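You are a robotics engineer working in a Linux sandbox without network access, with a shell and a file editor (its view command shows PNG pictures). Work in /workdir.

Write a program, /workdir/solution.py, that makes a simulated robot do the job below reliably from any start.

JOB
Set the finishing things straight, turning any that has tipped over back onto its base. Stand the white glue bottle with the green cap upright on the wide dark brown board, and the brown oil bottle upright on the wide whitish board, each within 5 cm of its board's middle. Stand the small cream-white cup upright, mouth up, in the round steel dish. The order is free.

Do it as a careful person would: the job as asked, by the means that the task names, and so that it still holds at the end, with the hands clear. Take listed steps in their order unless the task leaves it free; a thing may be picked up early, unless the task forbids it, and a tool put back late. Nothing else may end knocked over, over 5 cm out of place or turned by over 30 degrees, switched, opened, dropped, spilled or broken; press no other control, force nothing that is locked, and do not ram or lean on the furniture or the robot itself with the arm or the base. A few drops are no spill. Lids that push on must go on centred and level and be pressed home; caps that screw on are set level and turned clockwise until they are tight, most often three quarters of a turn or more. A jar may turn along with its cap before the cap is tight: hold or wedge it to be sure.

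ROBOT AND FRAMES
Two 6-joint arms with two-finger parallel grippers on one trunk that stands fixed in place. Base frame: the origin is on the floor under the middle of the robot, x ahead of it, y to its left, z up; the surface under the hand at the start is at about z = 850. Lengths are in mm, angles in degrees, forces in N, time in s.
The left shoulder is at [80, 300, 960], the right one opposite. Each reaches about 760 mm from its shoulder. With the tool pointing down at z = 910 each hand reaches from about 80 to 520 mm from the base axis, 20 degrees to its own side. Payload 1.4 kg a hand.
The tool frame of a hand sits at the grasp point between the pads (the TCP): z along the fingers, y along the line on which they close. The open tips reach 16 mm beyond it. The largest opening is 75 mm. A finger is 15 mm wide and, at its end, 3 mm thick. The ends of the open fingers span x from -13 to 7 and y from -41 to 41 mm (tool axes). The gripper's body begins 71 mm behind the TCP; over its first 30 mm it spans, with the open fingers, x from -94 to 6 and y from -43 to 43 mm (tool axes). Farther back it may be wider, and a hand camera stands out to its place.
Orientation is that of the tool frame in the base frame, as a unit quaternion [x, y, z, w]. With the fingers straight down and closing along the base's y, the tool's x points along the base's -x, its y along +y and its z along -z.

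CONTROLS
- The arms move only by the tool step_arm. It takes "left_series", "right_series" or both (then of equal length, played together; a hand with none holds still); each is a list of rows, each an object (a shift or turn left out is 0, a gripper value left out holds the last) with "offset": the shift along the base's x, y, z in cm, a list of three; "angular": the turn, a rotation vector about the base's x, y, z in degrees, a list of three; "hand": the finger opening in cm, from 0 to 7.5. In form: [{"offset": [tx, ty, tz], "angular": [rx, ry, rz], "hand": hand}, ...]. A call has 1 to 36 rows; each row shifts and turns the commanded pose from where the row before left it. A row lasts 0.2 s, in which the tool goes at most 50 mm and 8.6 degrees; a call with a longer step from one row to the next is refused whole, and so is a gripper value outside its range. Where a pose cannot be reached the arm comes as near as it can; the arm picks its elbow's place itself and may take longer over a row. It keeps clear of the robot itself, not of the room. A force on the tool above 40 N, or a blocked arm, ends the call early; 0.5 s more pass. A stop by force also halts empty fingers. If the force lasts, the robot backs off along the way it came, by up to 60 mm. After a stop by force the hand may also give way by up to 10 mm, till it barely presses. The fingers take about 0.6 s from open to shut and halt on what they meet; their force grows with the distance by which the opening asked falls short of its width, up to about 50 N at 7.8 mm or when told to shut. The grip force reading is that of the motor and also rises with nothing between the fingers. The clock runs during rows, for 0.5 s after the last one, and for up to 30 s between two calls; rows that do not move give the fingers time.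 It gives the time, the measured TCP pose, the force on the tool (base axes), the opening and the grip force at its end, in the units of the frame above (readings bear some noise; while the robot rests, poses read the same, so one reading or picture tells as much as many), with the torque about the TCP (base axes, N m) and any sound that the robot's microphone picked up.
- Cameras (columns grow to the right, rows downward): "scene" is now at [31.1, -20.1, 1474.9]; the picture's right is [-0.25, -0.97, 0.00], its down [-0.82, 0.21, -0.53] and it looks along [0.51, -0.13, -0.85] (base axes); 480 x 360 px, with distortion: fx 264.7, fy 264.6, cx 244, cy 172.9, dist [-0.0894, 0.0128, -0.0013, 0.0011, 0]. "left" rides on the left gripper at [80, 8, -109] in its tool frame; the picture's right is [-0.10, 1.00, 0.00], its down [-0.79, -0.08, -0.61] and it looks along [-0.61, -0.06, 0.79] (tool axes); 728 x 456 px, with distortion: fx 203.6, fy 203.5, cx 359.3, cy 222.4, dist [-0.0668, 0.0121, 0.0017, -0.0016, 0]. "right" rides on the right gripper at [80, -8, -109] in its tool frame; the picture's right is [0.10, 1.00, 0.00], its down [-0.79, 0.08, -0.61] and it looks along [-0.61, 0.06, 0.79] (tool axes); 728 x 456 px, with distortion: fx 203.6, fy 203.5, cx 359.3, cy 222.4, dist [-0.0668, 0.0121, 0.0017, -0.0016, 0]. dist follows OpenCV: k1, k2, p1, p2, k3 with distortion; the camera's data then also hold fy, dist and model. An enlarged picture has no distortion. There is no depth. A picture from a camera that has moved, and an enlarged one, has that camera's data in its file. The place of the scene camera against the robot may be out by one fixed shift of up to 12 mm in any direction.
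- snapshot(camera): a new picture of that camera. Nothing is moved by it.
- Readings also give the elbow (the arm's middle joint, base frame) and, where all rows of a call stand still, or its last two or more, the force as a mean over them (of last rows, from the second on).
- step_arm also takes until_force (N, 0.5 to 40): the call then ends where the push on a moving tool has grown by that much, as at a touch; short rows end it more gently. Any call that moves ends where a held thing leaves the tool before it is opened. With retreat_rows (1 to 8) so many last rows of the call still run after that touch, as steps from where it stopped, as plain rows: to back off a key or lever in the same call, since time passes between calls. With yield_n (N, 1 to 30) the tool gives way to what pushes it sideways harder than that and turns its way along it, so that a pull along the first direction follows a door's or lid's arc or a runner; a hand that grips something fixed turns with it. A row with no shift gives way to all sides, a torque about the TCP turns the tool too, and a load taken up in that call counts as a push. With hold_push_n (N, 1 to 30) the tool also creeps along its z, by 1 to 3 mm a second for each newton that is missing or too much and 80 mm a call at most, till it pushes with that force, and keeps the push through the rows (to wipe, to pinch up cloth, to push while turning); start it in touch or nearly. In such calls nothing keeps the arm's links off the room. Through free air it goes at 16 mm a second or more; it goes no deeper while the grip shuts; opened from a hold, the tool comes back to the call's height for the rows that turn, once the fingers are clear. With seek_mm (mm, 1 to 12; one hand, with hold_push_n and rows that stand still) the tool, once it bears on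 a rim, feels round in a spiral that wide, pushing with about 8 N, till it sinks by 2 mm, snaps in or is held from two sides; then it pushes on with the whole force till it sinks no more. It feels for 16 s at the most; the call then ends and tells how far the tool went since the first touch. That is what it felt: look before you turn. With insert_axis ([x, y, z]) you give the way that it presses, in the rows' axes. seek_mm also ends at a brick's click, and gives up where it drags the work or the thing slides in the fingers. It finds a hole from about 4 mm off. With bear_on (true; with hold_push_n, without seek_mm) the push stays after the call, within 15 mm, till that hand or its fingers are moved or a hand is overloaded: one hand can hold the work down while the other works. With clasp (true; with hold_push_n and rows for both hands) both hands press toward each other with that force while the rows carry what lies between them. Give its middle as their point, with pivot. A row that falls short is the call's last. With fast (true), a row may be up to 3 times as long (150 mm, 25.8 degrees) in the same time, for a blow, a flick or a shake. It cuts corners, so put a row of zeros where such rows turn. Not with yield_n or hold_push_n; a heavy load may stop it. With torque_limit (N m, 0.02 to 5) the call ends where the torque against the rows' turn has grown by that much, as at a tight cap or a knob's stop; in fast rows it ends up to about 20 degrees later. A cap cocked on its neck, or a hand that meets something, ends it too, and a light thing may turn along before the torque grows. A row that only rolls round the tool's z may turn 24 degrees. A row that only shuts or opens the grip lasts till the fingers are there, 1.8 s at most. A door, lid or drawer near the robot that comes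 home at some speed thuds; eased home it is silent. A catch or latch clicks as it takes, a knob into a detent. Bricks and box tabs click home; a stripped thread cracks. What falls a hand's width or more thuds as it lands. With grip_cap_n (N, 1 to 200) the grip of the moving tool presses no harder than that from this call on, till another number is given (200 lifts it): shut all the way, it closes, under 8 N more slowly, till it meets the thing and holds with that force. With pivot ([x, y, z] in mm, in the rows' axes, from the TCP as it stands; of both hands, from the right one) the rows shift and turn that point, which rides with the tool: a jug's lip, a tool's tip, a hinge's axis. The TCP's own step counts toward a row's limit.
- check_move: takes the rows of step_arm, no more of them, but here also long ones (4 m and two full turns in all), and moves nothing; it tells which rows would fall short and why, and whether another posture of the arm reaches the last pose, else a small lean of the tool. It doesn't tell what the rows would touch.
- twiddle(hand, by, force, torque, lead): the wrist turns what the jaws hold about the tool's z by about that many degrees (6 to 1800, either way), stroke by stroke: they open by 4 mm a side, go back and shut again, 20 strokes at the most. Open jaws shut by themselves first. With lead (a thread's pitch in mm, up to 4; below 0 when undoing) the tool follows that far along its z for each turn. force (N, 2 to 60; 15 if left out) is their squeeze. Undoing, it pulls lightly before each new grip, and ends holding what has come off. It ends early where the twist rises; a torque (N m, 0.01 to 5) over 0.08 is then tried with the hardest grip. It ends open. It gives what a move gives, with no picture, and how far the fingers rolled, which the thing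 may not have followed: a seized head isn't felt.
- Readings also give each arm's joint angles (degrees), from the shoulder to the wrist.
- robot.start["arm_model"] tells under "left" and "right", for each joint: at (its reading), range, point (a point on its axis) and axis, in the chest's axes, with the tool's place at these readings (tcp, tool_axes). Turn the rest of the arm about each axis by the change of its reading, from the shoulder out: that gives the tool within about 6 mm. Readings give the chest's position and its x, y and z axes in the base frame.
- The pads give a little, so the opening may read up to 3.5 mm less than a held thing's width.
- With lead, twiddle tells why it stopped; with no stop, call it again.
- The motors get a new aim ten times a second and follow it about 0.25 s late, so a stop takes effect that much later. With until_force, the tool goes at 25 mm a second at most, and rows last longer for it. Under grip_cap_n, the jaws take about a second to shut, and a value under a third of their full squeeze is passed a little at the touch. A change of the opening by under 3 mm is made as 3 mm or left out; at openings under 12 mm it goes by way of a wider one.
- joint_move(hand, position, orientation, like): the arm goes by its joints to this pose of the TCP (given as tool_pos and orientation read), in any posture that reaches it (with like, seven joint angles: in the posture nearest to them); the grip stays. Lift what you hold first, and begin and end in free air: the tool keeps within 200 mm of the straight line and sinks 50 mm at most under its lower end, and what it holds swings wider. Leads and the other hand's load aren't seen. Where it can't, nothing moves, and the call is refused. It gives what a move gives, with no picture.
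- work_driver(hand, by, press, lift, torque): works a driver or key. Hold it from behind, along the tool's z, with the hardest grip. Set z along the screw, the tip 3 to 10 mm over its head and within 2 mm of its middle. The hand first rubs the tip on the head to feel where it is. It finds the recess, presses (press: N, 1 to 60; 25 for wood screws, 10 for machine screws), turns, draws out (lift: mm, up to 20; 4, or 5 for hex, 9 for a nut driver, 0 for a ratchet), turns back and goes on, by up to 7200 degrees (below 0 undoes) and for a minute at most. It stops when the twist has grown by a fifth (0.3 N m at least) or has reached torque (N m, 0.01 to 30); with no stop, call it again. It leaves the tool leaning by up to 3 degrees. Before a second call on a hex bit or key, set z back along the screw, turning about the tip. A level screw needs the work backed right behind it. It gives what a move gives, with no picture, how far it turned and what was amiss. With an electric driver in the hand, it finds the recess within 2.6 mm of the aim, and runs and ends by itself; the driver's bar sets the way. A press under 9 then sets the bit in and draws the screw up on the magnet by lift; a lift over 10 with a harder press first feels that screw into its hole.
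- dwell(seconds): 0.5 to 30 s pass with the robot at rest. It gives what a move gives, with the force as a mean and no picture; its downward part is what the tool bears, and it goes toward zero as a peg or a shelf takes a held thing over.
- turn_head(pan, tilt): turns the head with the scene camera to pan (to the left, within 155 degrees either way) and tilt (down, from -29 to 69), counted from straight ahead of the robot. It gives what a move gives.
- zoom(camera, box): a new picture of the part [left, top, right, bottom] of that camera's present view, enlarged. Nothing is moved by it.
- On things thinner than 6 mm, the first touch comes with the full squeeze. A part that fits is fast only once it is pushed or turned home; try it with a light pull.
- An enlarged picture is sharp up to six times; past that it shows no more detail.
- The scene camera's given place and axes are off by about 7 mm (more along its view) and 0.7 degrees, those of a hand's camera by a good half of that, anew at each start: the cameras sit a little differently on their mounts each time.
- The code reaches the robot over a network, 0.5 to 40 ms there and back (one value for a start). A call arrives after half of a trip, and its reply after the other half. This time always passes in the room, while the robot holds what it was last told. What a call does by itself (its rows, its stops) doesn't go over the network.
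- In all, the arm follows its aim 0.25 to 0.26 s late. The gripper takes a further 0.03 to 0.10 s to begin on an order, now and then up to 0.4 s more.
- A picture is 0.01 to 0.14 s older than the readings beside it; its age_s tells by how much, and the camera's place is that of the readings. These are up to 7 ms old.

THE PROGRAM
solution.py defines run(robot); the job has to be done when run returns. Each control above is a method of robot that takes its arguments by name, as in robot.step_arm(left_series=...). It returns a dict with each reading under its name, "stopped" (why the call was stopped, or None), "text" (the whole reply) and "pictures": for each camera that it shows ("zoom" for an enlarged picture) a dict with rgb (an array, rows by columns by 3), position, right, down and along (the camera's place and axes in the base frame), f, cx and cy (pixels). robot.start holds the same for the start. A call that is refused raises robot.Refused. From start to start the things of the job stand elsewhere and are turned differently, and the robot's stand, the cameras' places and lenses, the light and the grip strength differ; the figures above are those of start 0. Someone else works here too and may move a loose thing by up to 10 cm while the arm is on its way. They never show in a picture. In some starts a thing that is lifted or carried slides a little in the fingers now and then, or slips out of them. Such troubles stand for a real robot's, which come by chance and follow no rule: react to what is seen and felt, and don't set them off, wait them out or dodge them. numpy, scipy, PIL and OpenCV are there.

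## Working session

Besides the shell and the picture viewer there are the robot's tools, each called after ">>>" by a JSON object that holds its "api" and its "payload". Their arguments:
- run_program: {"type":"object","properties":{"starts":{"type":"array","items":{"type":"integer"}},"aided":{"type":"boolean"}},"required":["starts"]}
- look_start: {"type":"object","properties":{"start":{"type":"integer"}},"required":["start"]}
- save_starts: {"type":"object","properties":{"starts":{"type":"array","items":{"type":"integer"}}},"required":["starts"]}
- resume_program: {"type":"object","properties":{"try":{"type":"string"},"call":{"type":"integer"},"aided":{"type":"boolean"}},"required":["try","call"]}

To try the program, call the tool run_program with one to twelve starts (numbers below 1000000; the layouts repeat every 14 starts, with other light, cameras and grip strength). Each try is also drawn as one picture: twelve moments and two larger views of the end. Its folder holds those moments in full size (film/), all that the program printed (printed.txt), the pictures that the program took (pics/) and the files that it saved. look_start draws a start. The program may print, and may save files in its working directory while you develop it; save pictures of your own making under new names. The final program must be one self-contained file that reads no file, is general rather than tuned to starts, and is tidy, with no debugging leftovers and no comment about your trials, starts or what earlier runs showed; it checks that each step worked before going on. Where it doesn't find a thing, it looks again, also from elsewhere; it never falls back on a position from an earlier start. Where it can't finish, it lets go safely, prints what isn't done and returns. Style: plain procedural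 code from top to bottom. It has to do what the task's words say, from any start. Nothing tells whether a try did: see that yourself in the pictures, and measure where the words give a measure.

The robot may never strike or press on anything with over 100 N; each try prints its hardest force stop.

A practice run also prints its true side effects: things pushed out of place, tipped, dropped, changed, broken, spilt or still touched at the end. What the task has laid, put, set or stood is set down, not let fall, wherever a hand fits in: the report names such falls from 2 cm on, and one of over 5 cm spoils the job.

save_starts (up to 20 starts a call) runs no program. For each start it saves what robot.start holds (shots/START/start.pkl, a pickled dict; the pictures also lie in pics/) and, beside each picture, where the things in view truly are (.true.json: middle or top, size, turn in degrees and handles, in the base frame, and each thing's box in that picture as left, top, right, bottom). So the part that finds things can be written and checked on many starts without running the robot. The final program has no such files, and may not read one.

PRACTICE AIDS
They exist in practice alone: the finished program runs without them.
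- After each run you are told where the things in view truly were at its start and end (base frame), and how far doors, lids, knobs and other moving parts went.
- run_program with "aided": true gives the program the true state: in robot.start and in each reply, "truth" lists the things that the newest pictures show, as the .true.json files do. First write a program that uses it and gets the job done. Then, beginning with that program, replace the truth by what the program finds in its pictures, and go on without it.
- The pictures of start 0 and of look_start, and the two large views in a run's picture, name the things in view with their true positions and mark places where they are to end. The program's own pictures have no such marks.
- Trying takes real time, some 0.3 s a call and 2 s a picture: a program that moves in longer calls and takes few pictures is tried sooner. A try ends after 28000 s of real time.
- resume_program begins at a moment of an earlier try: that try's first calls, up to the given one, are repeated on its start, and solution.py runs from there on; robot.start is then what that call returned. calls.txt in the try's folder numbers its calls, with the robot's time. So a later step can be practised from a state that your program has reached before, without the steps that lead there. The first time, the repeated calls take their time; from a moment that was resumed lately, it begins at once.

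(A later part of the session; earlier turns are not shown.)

>>> {"api": "run_program", "payload": {"starts": [99,100,101,102,103,104,105,106,107,108,110,112]}}

```text
start 99: the program ran to its end; ended at 408 s after 229 calls; force stops 0; side effects: none; picture: runs/024_start99/film.png
truly, at the start (base frame, mm): glue bottle middle [403.0, -228.0, 880.0], turned -10.0 degrees; walnut board middle [726.0, 75.0, 861.0], turned -98.0 degrees; oil bottle middle [564.0, 155.0, 944.0], turned -90.0 degrees; ash board middle [588.0, 295.0, 860.0], turned 167.0 degrees; oil dish middle [473.0, 27.0, 891.0], turned -85.0 degrees; spare dish top [563.0, -265.0, 864.0], turned 66.0 degrees; lid middle [389.0, -307.0, 880.0], turned -10.0 degrees; rubber stamp middle [515.0, 170.0, 889.0], turned -96.0 degrees; steel parts dish middle [563.0, -265.0, 871.0], turned 66.0 degrees; lid middle [564.0, 155.0, 1033.0], turned -90.0 degrees; tape measure middle [499.0, -106.0, 883.0], turned -94.0 degrees; duct tape middle [567.0, 40.0, 874.0], turned -90.0 degrees; oak rail middle [500.0, 620.0, 865.0], turned -90.0 degrees; middle bench drawer middle [579.0, 75.0, 695.0], slid to 0.0 (shut 0.0, open 360.0); right dowel middle [720.0, 510.0, 898.0], slid to 0.0 (shut 0.0, open 14.0); right bench drawer middle [579.0, -515.0, 695.0], slid to 0.0 (shut 0.0, open 360.0)
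truly, at the end (base frame, mm): glue bottle middle [729.0, 74.0, 956.0], turned 166.0 degrees; walnut board middle [726.0, 75.0, 861.0], turned -98.0 degrees; oil bottle middle [595.0, 295.0, 964.0], turned -72.0 degrees; ash board middle [588.0, 295.0, 860.0], turned 167.0 degrees; oil dish middle [564.0, -266.0, 887.0], turned -165.0 degrees; spare dish top [563.0, -265.0, 864.0], turned 66.0 degrees; vice screw bar middle [285.0, -800.0, 896.0], turned to 0.0 degrees (shut 0.0, open 200.0); vice jaw middle [360.0, -800.0, 920.0], slid to 0.0 (shut 0.0, open 80.0); oak rail middle [500.0, 620.0, 865.0], turned -90.0 degrees; ash offcut middle [415.0, 740.0, 862.0], turned -60.0 degrees; walnut offcut middle [480.0, 770.0, 862.0], turned -90.0 degrees; lid middle [595.0, 295.0, 1053.0], turned -72.0 degrees; steel parts dish middle [563.0, -265.0, 871.0], turned 66.0 degrees; oak stick middle [620.0, -630.0, 862.0], turned 0.0 degrees; wood shaving middle [640.0, -450.0, 852.0], turned -128.0 degrees; rubber stamp middle [514.0, 170.0, 889.0], turned -97.0 degrees
truly, parts that move: middle bench drawer slides from 0 (shut) to 360 (open) mm: 0 at the start, 0 to 0 on the way, 0 at the end; right dowel slides from 0 (shut) to 14 (open) mm: 0 at the start, 0 to 0 on the way, 0 at the end; right bench drawer slides from 0 (shut) to 360 (open) mm: 0 at the start, 0 to 0 on the way, 0 at the end; vice screw bar turns from 0 (shut) to 200 (open) degrees: 0 at the start, 0 to 0 on the way, 0 at the end; vice jaw slides from 0 (shut) to 80 (open) mm: 0 at the start, 0 to 0 on the way, 0 at the end
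Both bottles and the cup stand upright on their places.

start 100: the program ran to its end; ended at 311 s after 178 calls; force stops 0; side effects: none; picture: runs/024_start100/film.png
truly, at the start (base frame, mm): glue bottle middle [491.0, -253.0, 879.0], turned -1.0 degrees; walnut board middle [769.0, -6.0, 861.0], turned -17.0 degrees; oil bottle middle [564.0, 155.0, 944.0], turned -90.0 degrees; ash board middle [695.0, 219.0, 860.0], turned 88.0 degrees; oil dish middle [473.0, 27.0, 891.0], turned -85.0 degrees; spare dish top [633.0, -257.0, 864.0], turned -79.0 degrees; lid middle [488.0, -332.0, 878.0], turned -1.0 degrees; rubber stamp middle [515.0, 170.0, 889.0], turned -96.0 degrees; tape measure middle [500.0, -110.0, 883.0], turned -90.0 degrees; steel parts dish middle [633.0, -257.0, 871.0], turned -79.0 degrees; lid middle [564.0, 155.0, 1033.0], turned -90.0 degrees; duct tape middle [567.0, 40.0, 874.0], turned -90.0 degrees; oak rail middle [500.0, 620.0, 865.0], turned -90.0 degrees; right bench drawer middle [579.0, -515.0, 695.0], slid to 0.0 (shut 0.0, open 360.0); middle bench drawer middle [579.0, 75.0, 695.0], slid to 0.0 (shut 0.0, open 360.0); glue brush middle [770.0, -230.0, 857.0], turned -90.0 degrees
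truly, at the end (base frame, mm): glue bottle middle [743.0, -19.0, 956.0], turned 38.0 degrees; walnut board middle [769.0, -6.0, 861.0], turned -17.0 degrees; oil bottle middle [699.0, 211.0, 964.0], turned -85.0 degrees; ash board middle [695.0, 219.0, 860.0], turned 88.0 degrees; oil dish middle [637.0, -258.0, 887.0], turned 141.0 degrees; spare dish top [633.0, -257.0, 864.0], turned -79.0 degrees; oak rail middle [500.0, 620.0, 865.0], turned -90.0 degrees; vice screw bar middle [285.0, -800.0, 896.0], turned to 0.0 degrees (shut 0.0, open 200.0); ash offcut middle [415.0, 740.0, 862.0], turned -60.0 degrees; vice jaw middle [360.0, -800.0, 920.0], slid to 0.0 (shut 0.0, open 80.0); walnut offcut middle [480.0, 770.0, 862.0], turned -90.0 degrees; oak stick middle [620.0, -630.0, 862.0], turned 0.0 degrees; wood shaving middle [640.0, -450.0, 852.0], turned -128.0 degrees; wood shaving middle [650.0, -520.0, 853.0], turned 8.0 degrees; rubber stamp middle [514.0, 171.0, 889.0], turned -98.0 degrees
truly, parts that move: right bench drawer slides from 0 (shut) to 360 (open) mm: 0 at the start, 0 to 0 on the way, 0 at the end; middle bench drawer slides from 0 (shut) to 360 (open) mm: 0 at the start, 0 to 0 on the way, 0 at the end; right dowel slides from 0 (shut) to 14 (open) mm: 0 at the start, 0 to 0 on the way, 0 at the end; vice screw bar turns from 0 (shut) to 200 (open) degrees: 0 at the start, 0 to 0 on the way, 0 at the end; vice jaw slides from 0 (shut) to 80 (open) mm: 0 at the start, 0 to 0 on the way, 0 at the end
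Both bottles and the cup stand upright on their places.

start 101: the program ran to its end; ended at 321 s after 178 calls; force stops 0; side effects: none; picture: runs/024_start101/film.png
truly, at the start (base frame, mm): glue bottle middle [491.0, -253.0, 879.0], turned -1.0 degrees; walnut board middle [700.0, 10.0, 861.0], turned -82.0 degrees; oil bottle middle [564.0, 155.0, 944.0], turned -90.0 degrees; ash board middle [700.0, 280.0, 860.0], turned -96.0 degrees; oil dish middle [473.0, 27.0, 891.0], turned -85.0 degrees; spare dish top [631.0, -278.0, 864.0], turned -168.0 degrees; lid middle [488.0, -332.0, 878.0], turned -1.0 degrees; rubber stamp middle [515.0, 170.0, 889.0], turned -96.0 degrees; tape measure middle [500.0, -110.0, 883.0], turned -90.0 degrees; steel parts dish middle [631.0, -278.0, 871.0], turned -168.0 degrees; lid middle [564.0, 155.0, 1033.0], turned -90.0 degrees; duct tape middle [567.0, 40.0, 874.0], turned -90.0 degrees; wood shaving middle [650.0, -520.0, 853.0], turned 8.0 degrees; right bench drawer middle [579.0, -515.0, 695.0], slid to 0.0 (shut 0.0, open 360.0); oak rail middle [500.0, 620.0, 865.0], turned -90.0 degrees; middle bench drawer middle [579.0, 75.0, 695.0], slid to 0.0 (shut 0.0, open 360.0)
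truly, at the end (base frame, mm): glue bottle middle [711.0, 5.0, 956.0], turned 54.0 degrees; walnut board middle [700.0, 10.0, 861.0], turned -82.0 degrees; oil bottle middle [707.0, 280.0, 964.0], turned -71.0 degrees; ash board middle [700.0, 280.0, 860.0], turned -96.0 degrees; oil dish middle [631.0, -279.0, 887.0], turned 172.0 degrees; spare dish top [631.0, -278.0, 864.0], turned -168.0 degrees; vice screw bar middle [285.0, -800.0, 896.0], turned to 0.0 degrees (shut 0.0, open 200.0); oak rail middle [500.0, 620.0, 865.0], turned -90.0 degrees; vice jaw middle [360.0, -800.0, 920.0], slid to 0.0 (shut 0.0, open 80.0); ash offcut middle [415.0, 740.0, 862.0], turned -60.0 degrees; walnut offcut middle [480.0, 770.0, 862.0], turned -90.0 degrees; oak stick middle [620.0, -630.0, 862.0], turned 0.0 degrees; wood shaving middle [640.0, -450.0, 852.0], turned -128.0 degrees; wood shaving middle [650.0, -520.0, 853.0], turned 8.0 degrees; rubber stamp middle [515.0, 170.0, 889.0], turned -96.0 degrees
truly, parts that move: right bench drawer slides from 0 (shut) to 360 (open) mm: 0 at the start, 0 to 0 on the way, 0 at the end; middle bench drawer slides from 0 (shut) to 360 (open) mm: 0 at the start, 0 to 0 on the way, 0 at the end; vice screw bar turns from 0 (shut) to 200 (open) degrees: 0 at the start, 0 to 0 on the way, 0 at the end; vice jaw slides from 0 (shut) to 80 (open) mm: 0 at the start, 0 to 0 on the way, 0 at the end; right dowel slides from 0 (shut) to 14 (open) mm: 0 at the start, 0 to 0 on the way, 0 at the end
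Both bottles and the cup stand upright on their places.

start 102: the program ran to its end; ended at 316 s after 171 calls; force stops 0; side effects: none; picture: runs/024_start102/film.png
truly, at the start (base frame, mm): glue bottle middle [441.0, -253.0, 879.0], turned -1.0 degrees; walnut board middle [650.0, 10.0, 861.0], turned -82.0 degrees; oil bottle middle [514.0, 155.0, 944.0], turned -90.0 degrees; ash board middle [646.0, 303.0, 860.0], turned 90.0 degrees; oil dish middle [423.0, 27.0, 891.0], turned -85.0 degrees; spare dish top [572.0, -327.0, 864.0], turned 157.0 degrees; lid middle [438.0, -332.0, 878.0], turned -1.0 degrees; rubber stamp middle [465.0, 170.0, 889.0], turned -96.0 degrees; lid middle [514.0, 155.0, 1033.0], turned -90.0 degrees; tape measure middle [450.0, -110.0, 883.0], turned -90.0 degrees; steel parts dish middle [572.0, -327.0, 871.0], turned 157.0 degrees; duct tape middle [517.0, 40.0, 874.0], turned -90.0 degrees; middle bench drawer middle [529.0, 75.0, 695.0], slid to 0.0 (shut 0.0, open 360.0); oak rail middle [450.0, 620.0, 865.0], turned -90.0 degrees; right dowel middle [670.0, 510.0, 898.0], slid to 0.0 (shut 0.0, open 14.0); right bench drawer middle [529.0, -515.0, 695.0], slid to 0.0 (shut 0.0, open 360.0)
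truly, at the end (base frame, mm): glue bottle middle [659.0, 9.0, 956.0], turned 61.0 degrees; walnut board middle [650.0, 10.0, 861.0], turned -82.0 degrees; oil bottle middle [650.0, 308.0, 964.0], turned -72.0 degrees; ash board middle [646.0, 303.0, 860.0], turned 90.0 degrees; oil dish middle [573.0, -329.0, 887.0], turned -175.0 degrees; spare dish top [572.0, -327.0, 864.0], turned 157.0 degrees; oak rail middle [450.0, 620.0, 865.0], turned -90.0 degrees; vice screw bar middle [235.0, -800.0, 896.0], turned to 0.0 degrees (shut 0.0, open 200.0); vice jaw middle [310.0, -800.0, 920.0], slid to 0.0 (shut 0.0, open 80.0); ash offcut middle [365.0, 740.0, 862.0], turned -60.0 degrees; oak stick middle [570.0, -630.0, 862.0], turned 0.0 degrees; walnut offcut middle [430.0, 770.0, 862.0], turned -90.0 degrees; wood shaving middle [590.0, -450.0, 852.0], turned -128.0 degrees; wood shaving middle [600.0, -520.0, 853.0], turned 8.0 degrees; steel parts dish middle [572.0, -327.0, 871.0], turned 157.0 degrees; rubber stamp middle [465.0, 170.0, 889.0], turned -96.0 degrees
truly, parts that move: middle bench drawer slides from 0 (shut) to 360 (open) mm: 0 at the start, 0 to 0 on the way, 0 at the end; right dowel slides from 0 (shut) to 14 (open) mm: 0 at the start, 0 to 0 on the way, 0 at the end; right bench drawer slides from 0 (shut) to 360 (open) mm: 0 at the start, 0 to 0 on the way, 0 at the end; vice jaw slides from 0 (shut) to 80 (open) mm: 0 at the start, 0 to 0 on the way, 0 at the end; vice screw bar turns from 0 (shut) to 200 (open) degrees: 0 at the start, 0 to 0 on the way, 0 at the end
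Both bottles and the cup stand upright on their places.

start 103: the program ran to its end; ended at 331 s after 183 calls; force stops 0; side effects: none; picture: runs/024_start103/film.png
truly, at the start (base frame, mm): glue bottle middle [346.0, -210.0, 880.0], turned -9.0 degrees; walnut board middle [650.0, 10.0, 861.0], turned -82.0 degrees; oil bottle middle [514.0, 155.0, 944.0], turned -90.0 degrees; ash board middle [555.0, 364.0, 860.0], turned 4.0 degrees; oil dish middle [423.0, 27.0, 891.0], turned -85.0 degrees; spare dish top [517.0, -256.0, 864.0], turned 9.0 degrees; lid middle [333.0, -288.0, 880.0], turned -9.0 degrees; steel parts dish middle [517.0, -256.0, 871.0], turned 9.0 degrees; rubber stamp middle [465.0, 170.0, 889.0], turned -96.0 degrees; tape measure middle [450.0, -110.0, 883.0], turned -90.0 degrees; lid middle [514.0, 155.0, 1033.0], turned -90.0 degrees; duct tape middle [517.0, 40.0, 874.0], turned -90.0 degrees; wood shaving middle [600.0, -520.0, 853.0], turned 8.0 degrees; right bench drawer middle [529.0, -515.0, 695.0], slid to 0.0 (shut 0.0, open 360.0); middle bench drawer middle [529.0, 75.0, 695.0], slid to 0.0 (shut 0.0, open 360.0); oak rail middle [450.0, 620.0, 865.0], turned -90.0 degrees
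truly, at the end (base frame, mm): glue bottle middle [654.0, 22.0, 956.0], turned -147.0 degrees; walnut board middle [650.0, 10.0, 861.0], turned -82.0 degrees; oil bottle middle [559.0, 366.0, 964.0], turned -61.0 degrees; ash board middle [555.0, 364.0, 860.0], turned 4.0 degrees; oil dish middle [520.0, -256.0, 887.0], turned -162.0 degrees; spare dish top [517.0, -256.0, 864.0], turned 9.0 degrees; oak rail middle [450.0, 620.0, 865.0], turned -90.0 degrees; ash offcut middle [365.0, 740.0, 862.0], turned -60.0 degrees; vice jaw middle [310.0, -800.0, 920.0], slid to 0.0 (shut 0.0, open 80.0); vice screw bar middle [235.0, -800.0, 896.0], turned to 0.0 degrees (shut 0.0, open 200.0); lid middle [559.0, 366.0, 1053.0], turned -61.0 degrees; wood shaving middle [590.0, -450.0, 852.0], turned -128.0 degrees; oak stick middle [570.0, -630.0, 862.0], turned 0.0 degrees; wood shaving middle [600.0, -520.0, 853.0], turned 8.0 degrees; steel parts dish middle [517.0, -256.0, 871.0], turned 9.0 degrees; rubber stamp middle [463.0, 171.0, 889.0], turned -98.0 degrees
truly, parts that move: right bench drawer slides from 0 (shut) to 360 (open) mm: 0 at the start, 0 to 0 on the way, 0 at the end; middle bench drawer slides from 0 (shut) to 360 (open) mm: 0 at the start, 0 to 0 on the way, 0 at the end; right dowel slides from 0 (shut) to 14 (open) mm: 0 at the start, 0 to 0 on the way, 0 at the end; vice screw bar turns from 0 (shut) to 200 (open) degrees: 0 at the start, 0 to 0 on the way, 0 at the end; vice jaw slides from 0 (shut) to 80 (open) mm: 0 at the start, 0 to 0 on the way, 0 at the end; left dowel slides from 0 (shut) to 14 (open) mm: 0 at the start, 0 to 0 on the way, 0 at the end
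Both bottles and the cup stand upright on their places.

start 104: the program ran to its end; ended at 314 s after 178 calls; force stops 0; side effects: none; picture: runs/024_start104/film.png
truly, at the start (base frame, mm): glue bottle middle [541.0, -303.0, 879.0], turned -1.0 degrees; walnut board middle [757.0, -33.0, 861.0], turned -83.0 degrees; oil bottle middle [614.0, 105.0, 944.0], turned -90.0 degrees; ash board middle [687.0, 249.0, 860.0], turned -14.0 degrees; oil dish middle [523.0, -23.0, 891.0], turned -85.0 degrees; spare dish top [690.0, -296.0, 864.0], turned -23.0 degrees; rubber stamp middle [565.0, 120.0, 889.0], turned -96.0 degrees; lid middle [538.0, -382.0, 878.0], turned -1.0 degrees; oak rail middle [550.0, 570.0, 865.0], turned -90.0 degrees; lid middle [614.0, 105.0, 1033.0], turned -90.0 degrees; vice jaw middle [410.0, -850.0, 920.0], slid to 0.0 (shut 0.0, open 80.0); right bench drawer middle [629.0, -565.0, 695.0], slid to 0.0 (shut 0.0, open 360.0); oak stick middle [670.0, -680.0, 862.0], turned 0.0 degrees; duct tape middle [617.0, -10.0, 874.0], turned -90.0 degrees; right dowel middle [770.0, 460.0, 898.0], slid to 0.0 (shut 0.0, open 14.0); middle bench drawer middle [629.0, 25.0, 695.0], slid to 0.0 (shut 0.0, open 360.0)
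truly, at the end (base frame, mm): glue bottle middle [758.0, -43.0, 956.0], turned 67.0 degrees; walnut board middle [757.0, -33.0, 861.0], turned -83.0 degrees; oil bottle middle [689.0, 250.0, 964.0], turned -78.0 degrees; ash board middle [687.0, 249.0, 860.0], turned -14.0 degrees; oil dish middle [691.0, -296.0, 887.0], turned 172.0 degrees; spare dish top [690.0, -296.0, 864.0], turned -23.0 degrees; ash offcut middle [465.0, 690.0, 862.0], turned -60.0 degrees; oak rail middle [550.0, 570.0, 865.0], turned -90.0 degrees; vice screw bar middle [335.0, -850.0, 896.0], turned to 0.0 degrees (shut 0.0, open 200.0); walnut offcut middle [530.0, 720.0, 862.0], turned -90.0 degrees; vice jaw middle [410.0, -850.0, 920.0], slid to 0.0 (shut 0.0, open 80.0)
truly, parts that move: vice jaw slides from 0 (shut) to 80 (open) mm: 0 at the start, 0 to 0 on the way, 0 at the end; right bench drawer slides from 0 (shut) to 360 (open) mm: 0 at the start, 0 to 0 on the way, 0 at the end; right dowel slides from 0 (shut) to 14 (open) mm: 0 at the start, 0 to 0 on the way, 0 at the end; middle bench drawer slides from 0 (shut) to 360 (open) mm: 0 at the start, 0 to 0 on the way, 0 at the end; left bench drawer slides from 0 (shut) to 360 (open) mm: 0 at the start, 0 to 0 on the way, 0 at the end; vice screw bar turns from 0 (shut) to 200 (open) degrees: 0 at the start, 0 to 0 on the way, 0 at the end
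Both bottles and the cup stand upright on their places.

start 105: the program ran to its end; ended at 314 s after 179 calls; force stops 0; side effects: none; picture: runs/024_start105/film.png
truly, at the start (base frame, mm): glue bottle middle [491.0, -253.0, 879.0], turned -1.0 degrees; walnut board middle [714.0, 8.0, 861.0], turned -91.0 degrees; oil bottle middle [564.0, 155.0, 944.0], turned -90.0 degrees; ash board middle [696.0, 321.0, 860.0], turned 95.0 degrees; oil dish middle [473.0, 27.0, 891.0], turned -85.0 degrees; spare dish top [600.0, -285.0, 864.0], turned 124.0 degrees; rubber stamp middle [515.0, 170.0, 889.0], turned -96.0 degrees; lid middle [488.0, -332.0, 878.0], turned -1.0 degrees; lid middle [564.0, 155.0, 1033.0], turned -90.0 degrees; vice jaw middle [360.0, -800.0, 920.0], slid to 0.0 (shut 0.0, open 80.0); oak stick middle [620.0, -630.0, 862.0], turned 0.0 degrees; right bench drawer middle [579.0, -515.0, 695.0], slid to 0.0 (shut 0.0, open 360.0); duct tape middle [567.0, 40.0, 874.0], turned -90.0 degrees; oak rail middle [500.0, 620.0, 865.0], turned -90.0 degrees; walnut stick middle [620.0, -705.0, 862.0], turned 5.0 degrees; middle bench drawer middle [579.0, 75.0, 695.0], slid to 0.0 (shut 0.0, open 360.0)
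truly, at the end (base frame, mm): glue bottle middle [723.0, 9.0, 956.0], turned 37.0 degrees; walnut board middle [714.0, 8.0, 861.0], turned -91.0 degrees; oil bottle middle [710.0, 315.0, 964.0], turned -77.0 degrees; ash board middle [696.0, 321.0, 860.0], turned 95.0 degrees; oil dish middle [601.0, -286.0, 887.0], turned 164.0 degrees; spare dish top [600.0, -285.0, 864.0], turned 125.0 degrees; vice screw bar middle [285.0, -800.0, 896.0], turned to 0.0 degrees (shut 0.0, open 200.0); vice jaw middle [360.0, -800.0, 920.0], slid to 0.0 (shut 0.0, open 80.0); oak rail middle [500.0, 620.0, 865.0], turned -90.0 degrees; ash offcut middle [415.0, 740.0, 862.0], turned -60.0 degrees; walnut offcut middle [480.0, 770.0, 862.0], turned -90.0 degrees; oak stick middle [620.0, -630.0, 862.0], turned 0.0 degrees; wood shaving middle [640.0, -450.0, 852.0], turned -128.0 degrees; rubber stamp middle [514.0, 171.0, 889.0], turned -97.0 degrees; wood shaving middle [650.0, -520.0, 853.0], turned 8.0 degrees; steel parts dish middle [600.0, -285.0, 871.0], turned 125.0 degrees
truly, parts that move: vice jaw slides from 0 (shut) to 80 (open) mm: 0 at the start, 0 to 0 on the way, 0 at the end; right bench drawer slides from 0 (shut) to 360 (open) mm: 0 at the start, 0 to 0 on the way, 0 at the end; middle bench drawer slides from 0 (shut) to 360 (open) mm: 0 at the start, 0 to 0 on the way, 0 at the end; right dowel slides from 0 (shut) to 14 (open) mm: 0 at the start, 0 to 0 on the way, 0 at the end; vice screw bar turns from 0 (shut) to 200 (open) degrees: 0 at the start, 0 to 0 on the way, 0 at the end
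Both bottles and the cup stand upright on their places.

start 106: the program ran to its end; ended at 323 s after 179 calls; force stops 0; side effects: none; picture: runs/024_start106/film.png
truly, at the start (base frame, mm): glue bottle middle [491.0, -253.0, 879.0], turned -1.0 degrees; walnut board middle [700.0, 10.0, 861.0], turned -82.0 degrees; oil bottle middle [564.0, 155.0, 944.0], turned -90.0 degrees; ash board middle [674.0, 273.0, 860.0], turned 87.0 degrees; oil dish middle [473.0, 27.0, 891.0], turned -85.0 degrees; spare dish top [617.0, -261.0, 864.0], turned 117.0 degrees; rubber stamp middle [515.0, 170.0, 889.0], turned -96.0 degrees; lid middle [488.0, -332.0, 878.0], turned -1.0 degrees; lid middle [564.0, 155.0, 1033.0], turned -90.0 degrees; vice jaw middle [360.0, -800.0, 920.0], slid to 0.0 (shut 0.0, open 80.0); oak stick middle [620.0, -630.0, 862.0], turned 0.0 degrees; right bench drawer middle [579.0, -515.0, 695.0], slid to 0.0 (shut 0.0, open 360.0); duct tape middle [567.0, 40.0, 874.0], turned -90.0 degrees; oak rail middle [500.0, 620.0, 865.0], turned -90.0 degrees; walnut stick middle [620.0, -705.0, 862.0], turned 5.0 degrees; middle bench drawer middle [579.0, 75.0, 695.0], slid to 0.0 (shut 0.0, open 360.0)
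truly, at the end (base frame, mm): glue bottle middle [704.0, 13.0, 956.0], turned 52.0 degrees; walnut board middle [700.0, 10.0, 861.0], turned -82.0 degrees; oil bottle middle [676.0, 272.0, 964.0], turned -74.0 degrees; ash board middle [674.0, 273.0, 860.0], turned 87.0 degrees; oil dish middle [618.0, -262.0, 887.0], turned -170.0 degrees; spare dish top [617.0, -261.0, 864.0], turned 117.0 degrees; oak rail middle [500.0, 620.0, 865.0], turned -90.0 degrees; vice screw bar middle [285.0, -800.0, 896.0], turned to 0.0 degrees (shut 0.0, open 200.0); ash offcut middle [415.0, 740.0, 862.0], turned -60.0 degrees; vice jaw middle [360.0, -800.0, 920.0], slid to 0.0 (shut 0.0, open 80.0); walnut offcut middle [480.0, 770.0, 862.0], turned -90.0 degrees; oak stick middle [620.0, -630.0, 862.0], turned 0.0 degrees; wood shaving middle [640.0, -450.0, 852.0], turned -128.0 degrees; wood shaving middle [650.0, -520.0, 853.0], turned 8.0 degrees
truly, parts that move: vice jaw slides from 0 (shut) to 80 (open) mm: 0 at the start, 0 to 0 on the way, 0 at the end; right bench drawer slides from 0 (shut) to 360 (open) mm: 0 at the start, 0 to 0 on the way, 0 at the end; middle bench drawer slides from 0 (shut) to 360 (open) mm: 0 at the start, 0 to 0 on the way, 0 at the end; right dowel slides from 0 (shut) to 14 (open) mm: 0 at the start, 0 to 0 on the way, 0 at the end; vice screw bar turns from 0 (shut) to 200 (open) degrees: 0 at the start, 0 to 0 on the way, 0 at the end
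Both bottles and the cup stand upright on their places.

start 107: the program ran to its end; ended at 332 s after 188 calls; force stops 0; side effects: none; picture: runs/024_start107/film.png
truly, at the start (base frame, mm): glue bottle middle [541.0, -303.0, 879.0], turned -1.0 degrees; walnut board middle [742.0, -60.0, 861.0], turned -90.0 degrees; oil bottle middle [614.0, 105.0, 944.0], turned -90.0 degrees; ash board middle [746.0, 255.0, 860.0], turned 86.0 degrees; oil dish middle [523.0, -23.0, 891.0], turned -85.0 degrees; spare dish top [669.0, -339.0, 864.0], turned -61.0 degrees; rubber stamp middle [565.0, 120.0, 889.0], turned -96.0 degrees; lid middle [538.0, -382.0, 878.0], turned -1.0 degrees; oak rail middle [550.0, 570.0, 865.0], turned -90.0 degrees; vice screw bar middle [335.0, -850.0, 896.0], turned to 0.0 degrees (shut 0.0, open 200.0); vice jaw middle [410.0, -850.0, 920.0], slid to 0.0 (shut 0.0, open 80.0); lid middle [614.0, 105.0, 1033.0], turned -90.0 degrees; right bench drawer middle [629.0, -565.0, 695.0], slid to 0.0 (shut 0.0, open 360.0); duct tape middle [617.0, -10.0, 874.0], turned -90.0 degrees; oak stick middle [670.0, -680.0, 862.0], turned 0.0 degrees; steel parts dish middle [669.0, -339.0, 871.0], turned -61.0 degrees
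truly, at the end (base frame, mm): glue bottle middle [739.0, -59.0, 956.0], turned 52.0 degrees; walnut board middle [742.0, -60.0, 861.0], turned -90.0 degrees; oil bottle middle [754.0, 255.0, 964.0], turned -69.0 degrees; ash board middle [746.0, 255.0, 860.0], turned 86.0 degrees; oil dish middle [669.0, -340.0, 887.0], turned 124.0 degrees; spare dish top [669.0, -339.0, 864.0], turned -61.0 degrees; ash offcut middle [465.0, 690.0, 862.0], turned -60.0 degrees; oak rail middle [550.0, 570.0, 865.0], turned -90.0 degrees; vice screw bar middle [335.0, -850.0, 896.0], turned to 0.0 degrees (shut 0.0, open 200.0); walnut offcut middle [530.0, 720.0, 862.0], turned -90.0 degrees; vice jaw middle [410.0, -850.0, 920.0], slid to 0.0 (shut 0.0, open 80.0)
truly, parts that move: vice screw bar turns from 0 (shut) to 200 (open) degrees: 0 at the start, 0 to 0 on the way, 0 at the end; vice jaw slides from 0 (shut) to 80 (open) mm: 0 at the start, 0 to 0 on the way, 0 at the end; right bench drawer slides from 0 (shut) to 360 (open) mm: 0 at the start, 0 to 0 on the way, 0 at the end; right dowel slides from 0 (shut) to 14 (open) mm: 0 at the start, 0 to 0 on the way, 0 at the end; middle bench drawer slides from 0 (shut) to 360 (open) mm: 0 at the start, 0 to 0 on the way, 0 at the end; left bench drawer slides from 0 (shut) to 360 (open) mm: 0 at the start, 0 to 0 on the way, 0 at the end
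Both bottles and the cup stand upright on their places.

start 108: the program ran to its end; ended at 314 s after 185 calls; force stops 0; side effects: none; picture: runs/024_start108/film.png
truly, at the start (base frame, mm): glue bottle middle [441.0, -303.0, 879.0], turned -1.0 degrees; walnut board middle [725.0, -98.0, 861.0], turned -177.0 degrees; oil bottle middle [514.0, 105.0, 944.0], turned -90.0 degrees; ash board middle [560.0, 234.0, 860.0], turned 6.0 degrees; oil dish middle [423.0, -23.0, 891.0], turned -85.0 degrees; spare dish top [564.0, -344.0, 864.0], turned -158.0 degrees; rubber stamp middle [465.0, 120.0, 889.0], turned -96.0 degrees; lid middle [438.0, -382.0, 878.0], turned -1.0 degrees; oak rail middle [450.0, 570.0, 865.0], turned -90.0 degrees; lid middle [514.0, 105.0, 1033.0], turned -90.0 degrees; right bench drawer middle [529.0, -565.0, 695.0], slid to 0.0 (shut 0.0, open 360.0); oak stick middle [570.0, -680.0, 862.0], turned 0.0 degrees; right dowel middle [670.0, 460.0, 898.0], slid to 0.0 (shut 0.0, open 14.0); steel parts dish middle [564.0, -344.0, 871.0], turned -158.0 degrees; walnut stick middle [570.0, -755.0, 862.0], turned 5.0 degrees; duct tape middle [517.0, -10.0, 874.0], turned -90.0 degrees
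truly, at the end (base frame, mm): glue bottle middle [730.0, -96.0, 956.0], turned 32.0 degrees; walnut board middle [725.0, -98.0, 861.0], turned -177.0 degrees; oil bottle middle [566.0, 227.0, 964.0], turned -80.0 degrees; ash board middle [560.0, 234.0, 860.0], turned 6.0 degrees; oil dish middle [566.0, -347.0, 887.0], turned -169.0 degrees; spare dish top [564.0, -344.0, 864.0], turned -158.0 degrees; oak rail middle [450.0, 570.0, 865.0], turned -90.0 degrees; ash offcut middle [365.0, 690.0, 862.0], turned -60.0 degrees; walnut offcut middle [430.0, 720.0, 862.0], turned -90.0 degrees; vice screw bar middle [235.0, -850.0, 896.0], turned to 0.0 degrees (shut 0.0, open 200.0); vice jaw middle [310.0, -850.0, 920.0], slid to 0.0 (shut 0.0, open 80.0); wood shaving middle [590.0, -500.0, 852.0], turned -128.0 degrees; steel parts dish middle [564.0, -344.0, 871.0], turned -158.0 degrees; wood shaving middle [600.0, -570.0, 853.0], turned 8.0 degrees; oak stick middle [570.0, -680.0, 862.0], turned 0.0 degrees; tape measure middle [450.0, -160.0, 883.0], turned -90.0 degrees
truly, parts that move: right bench drawer slides from 0 (shut) to 360 (open) mm: 0 at the start, 0 to 0 on the way, 0 at the end; right dowel slides from 0 (shut) to 14 (open) mm: 0 at the start, 0 to 0 on the way, 0 at the end; middle bench drawer slides from 0 (shut) to 360 (open) mm: 0 at the start, 0 to 0 on the way, 0 at the end; vice jaw slides from 0 (shut) to 80 (open) mm: 0 at the start, 0 to 0 on the way, 0 at the end; vice screw bar turns from 0 (shut) to 200 (open) degrees: 0 at the start, 0 to 0 on the way, 0 at the end; left bench drawer slides from 0 (shut) to 360 (open) mm: 0 at the start, 0 to 0 on the way, 0 at the end
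Both bottles and the cup stand upright on their places.

start 110: the program ran to its end; ended at 321 s after 178 calls; force stops 0; side effects: none; picture: runs/024_start110/film.png
truly, at the start (base frame, mm): glue bottle middle [441.0, -303.0, 879.0], turned -1.0 degrees; walnut board middle [661.0, -37.0, 861.0], turned 91.0 degrees; oil bottle middle [514.0, 105.0, 944.0], turned -90.0 degrees; ash board middle [620.0, 224.0, 860.0], turned 90.0 degrees; oil dish middle [423.0, -23.0, 891.0], turned -85.0 degrees; spare dish top [549.0, -390.0, 864.0], turned 87.0 degrees; rubber stamp middle [465.0, 120.0, 889.0], turned -96.0 degrees; lid middle [438.0, -382.0, 878.0], turned -1.0 degrees; oak rail middle [450.0, 570.0, 865.0], turned -90.0 degrees; lid middle [514.0, 105.0, 1033.0], turned -90.0 degrees; steel parts dish middle [549.0, -390.0, 871.0], turned 87.0 degrees; right bench drawer middle [529.0, -565.0, 695.0], slid to 0.0 (shut 0.0, open 360.0); oak stick middle [570.0, -680.0, 862.0], turned 0.0 degrees; vice jaw middle [310.0, -850.0, 920.0], slid to 0.0 (shut 0.0, open 80.0); right dowel middle [670.0, 460.0, 898.0], slid to 0.0 (shut 0.0, open 14.0); walnut stick middle [570.0, -755.0, 862.0], turned 5.0 degrees
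truly, at the end (base frame, mm): glue bottle middle [669.0, -33.0, 956.0], turned 53.0 degrees; walnut board middle [661.0, -37.0, 861.0], turned 91.0 degrees; oil bottle middle [625.0, 225.0, 964.0], turned -76.0 degrees; ash board middle [620.0, 224.0, 860.0], turned 90.0 degrees; oil dish middle [550.0, -391.0, 887.0], turned -167.0 degrees; spare dish top [549.0, -390.0, 864.0], turned 87.0 degrees; oak rail middle [450.0, 570.0, 865.0], turned -90.0 degrees; ash offcut middle [365.0, 690.0, 862.0], turned -60.0 degrees; walnut offcut middle [430.0, 720.0, 862.0], turned -90.0 degrees; steel parts dish middle [549.0, -390.0, 871.0], turned 87.0 degrees; vice screw bar middle [235.0, -850.0, 896.0], turned to 0.0 degrees (shut 0.0, open 200.0); vice jaw middle [310.0, -850.0, 920.0], slid to 0.0 (shut 0.0, open 80.0); wood shaving middle [590.0, -500.0, 852.0], turned -128.0 degrees; wood shaving middle [600.0, -570.0, 853.0], turned 8.0 degrees; oak stick middle [570.0, -680.0, 862.0], turned 0.0 degrees; tape measure middle [450.0, -160.0, 883.0], turned -90.0 degrees
truly, parts that move: right bench drawer slides from 0 (shut) to 360 (open) mm: 0 at the start, 0 to 0 on the way, 0 at the end; vice jaw slides from 0 (shut) to 80 (open) mm: 0 at the start, 0 to 0 on the way, 0 at the end; right dowel slides from 0 (shut) to 14 (open) mm: 0 at the start, 0 to 0 on the way, 0 at the end; middle bench drawer slides from 0 (shut) to 360 (open) mm: 0 at the start, 0 to 0 on the way, 0 at the end; vice screw bar turns from 0 (shut) to 200 (open) degrees: 0 at the start, 0 to 0 on the way, 0 at the end; left bench drawer slides from 0 (shut) to 360 (open) mm: 0 at the start, 0 to 0 on the way, 0 at the end
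Both bottles and the cup stand upright on their places.

start 112: the program ran to its end; ended at 319 s after 182 calls; force stops 0; side effects: none; picture: runs/024_start112/film.png
truly, at the start (base frame, mm): glue bottle middle [347.0, -272.0, 880.0], turned -17.0 degrees; walnut board middle [714.0, -91.0, 861.0], turned 179.0 degrees; oil bottle middle [514.0, 105.0, 944.0], turned -90.0 degrees; ash board middle [596.0, 229.0, 860.0], turned -5.0 degrees; oil dish middle [423.0, -23.0, 891.0], turned -85.0 degrees; lid middle [323.0, -348.0, 880.0], turned -17.0 degrees; steel parts dish middle [513.0, -377.0, 871.0], turned 128.0 degrees; tape measure middle [450.0, -160.0, 883.0], turned -90.0 degrees; rubber stamp middle [465.0, 120.0, 889.0], turned -96.0 degrees; lid middle [514.0, 105.0, 1033.0], turned -90.0 degrees; oak rail middle [450.0, 570.0, 865.0], turned -90.0 degrees; wood shaving middle [590.0, -500.0, 852.0], turned -128.0 degrees; duct tape middle [517.0, -10.0, 874.0], turned -90.0 degrees; right dowel middle [670.0, 460.0, 898.0], slid to 0.0 (shut 0.0, open 14.0); glue brush middle [720.0, -280.0, 857.0], turned -90.0 degrees; wood shaving middle [600.0, -570.0, 853.0], turned 8.0 degrees
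truly, at the end (base frame, mm): glue bottle middle [718.0, -89.0, 956.0], turned -174.0 degrees; walnut board middle [714.0, -91.0, 861.0], turned 179.0 degrees; oil bottle middle [599.0, 224.0, 964.0], turned -75.0 degrees; ash board middle [596.0, 229.0, 860.0], turned -5.0 degrees; oil dish middle [514.0, -379.0, 887.0], turned -149.0 degrees; spare dish top [513.0, -377.0, 864.0], turned 128.0 degrees; oak rail middle [450.0, 570.0, 865.0], turned -90.0 degrees; ash offcut middle [365.0, 690.0, 862.0], turned -60.0 degrees; steel parts dish middle [513.0, -377.0, 871.0], turned 128.0 degrees; walnut offcut middle [430.0, 720.0, 862.0], turned -90.0 degrees; vice jaw middle [310.0, -850.0, 920.0], slid to 0.0 (shut 0.0, open 80.0); vice screw bar middle [235.0, -850.0, 896.0], turned to 0.0 degrees (shut 0.0, open 200.0); wood shaving middle [590.0, -500.0, 852.0], turned -128.0 degrees; wood shaving middle [600.0, -570.0, 853.0], turned 8.0 degrees; oak stick middle [570.0, -680.0, 862.0], turned 0.0 degrees; tape measure middle [450.0, -160.0, 883.0], turned -90.0 degrees
truly, parts that move: right dowel slides from 0 (shut) to 14 (open) mm: 0 at the start, 0 to 0 on the way, 0 at the end; middle bench drawer slides from 0 (shut) to 360 (open) mm: 0 at the start, 0 to 0 on the way, 0 at the end; vice jaw slides from 0 (shut) to 80 (open) mm: 0 at the start, 0 to 0 on the way, 0 at the end; vice screw bar turns from 0 (shut) to 200 (open) degrees: 0 at the start, 0 to 0 on the way, 0 at the end; right bench drawer slides from 0 (shut) to 360 (open) mm: 0 at the start, 0 to 0 on the way, 0 at the end; left bench drawer slides from 0 (shut) to 360 (open) mm: 0 at the start, 0 to 0 on the way, 0 at the end
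Both bottles and the cup stand upright on their places.
```

```bash
cd /workdir; cat runs/*/printed.txt | sed 's/row [0-9]*//' | cut -c1-110 | sort | uniq -c | sort -rn | head -24; ls runs | cut -d_ -f1 | uniq -c | tr '\n' ' '
```

```text
     80 Both bottles and the cup stand upright on their places.
     13 Trouble: the right arm was stopped: stopped in  (right hand): the held thing left the tool; the commanded pose
      8 Trouble: the left arm was stopped: stopped in  (left hand): the held thing left the tool; the commanded pose i
      7 cup: no grip on the cup leads to its place
      7 Trouble: the right hand's camera doesn't see the cup
      5 Trouble: the cup lies otherwise than it seemed
      4 oil bottle: the left hand's camera doesn't see the oil bottle
      4 cup: the cup lies otherwise than it seemed
      4 Not done: the cup does not stand on its steel dish.
      3 oil bottle: the left hand is 33 mm off its aim
      3 oil bottle: the left arm was stopped: stopped in  (left hand): the held thing left the tool; the commanded pos
      3 glue bottle: the right arm was stopped: stopped in  (right hand): the held thing left the tool; the commanded 
      3 Trouble: the left arm was stopped: stopped in  (left hand): the arm was blocked; the commanded pose is now the
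      3 Not done: the oil bottle does not stand on its pale board.
      2 right_opening: 75.0
      2 right_joint angles: [0.3, 25.0, 0.0, 66.1, 86.7, 89.7, -0.3]
      2 right_elbow: [191.0, -298.8, 1199.0]
      2 left_tool_pos: [396.8, 296.7, 1010.8]
      2 left_orientation: [0.006, 1.0, -0.004, 0.005]
      2 left_opening: 75.0
      2 left_joint angles: [0.4, 25.0, 0.0, 66.9, 87.6, 89.6, -0.3]
      2 left_grasp_force: 0.0
      2 left_elbow: [190.9, 299.0, 1199.0]
      2 cup: the cup has been moved
      1 002       3 003       5 004       2 005       4 006       3 007       8 008       8 009      12 010       1 011       8 012      12 013       3 014      12 016       6 023      12 024 
```

View /workdir/runs/024_start100/film.png

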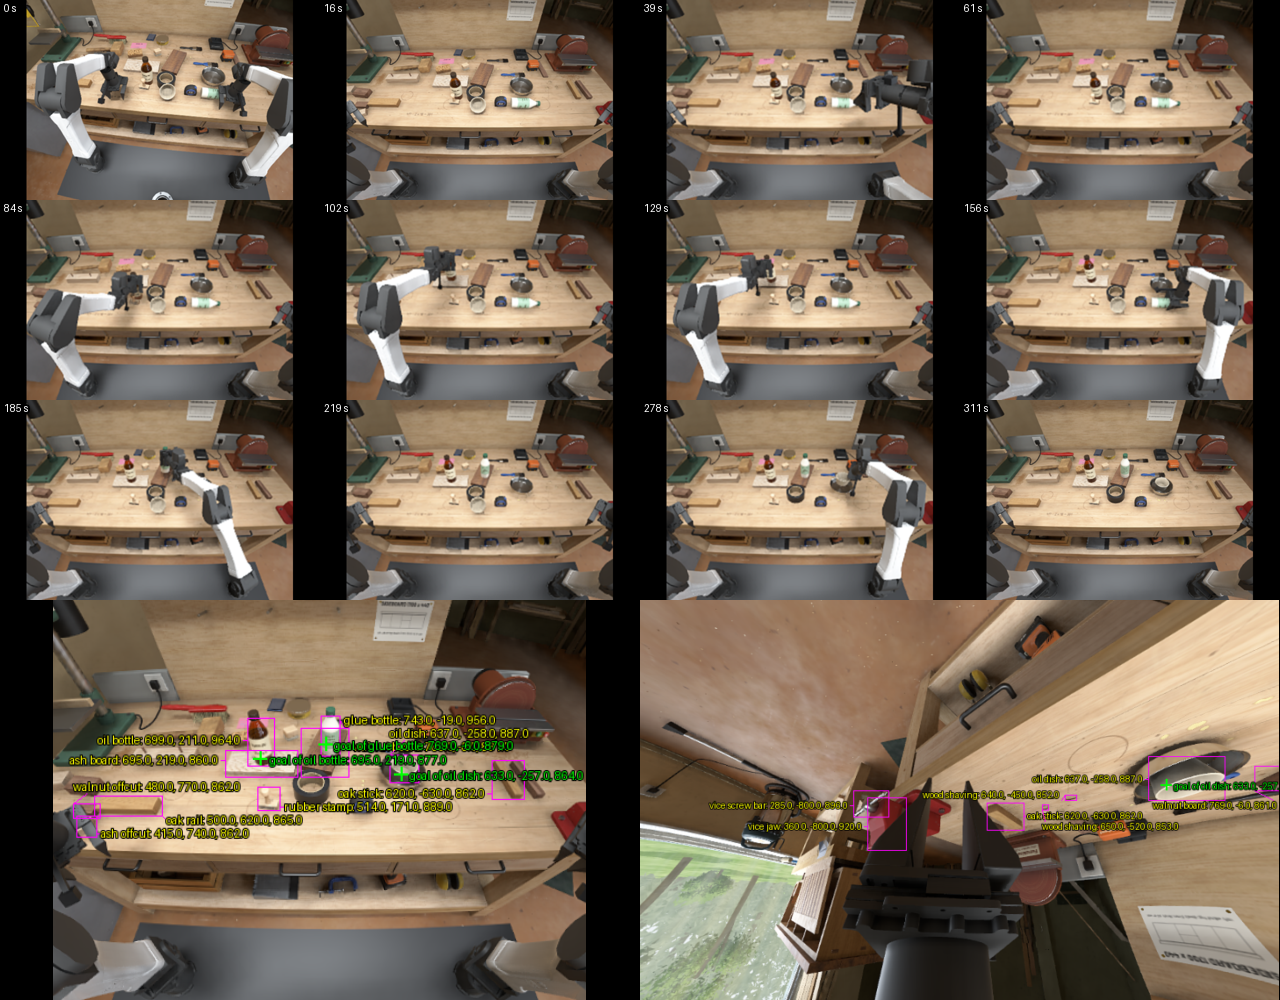

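>>> {"api": "run_program", "payload": {"starts": [109,111]}}

```text
start 109: the simulator could not run this start; take another

start 111: the simulator could not run this start; take another
```

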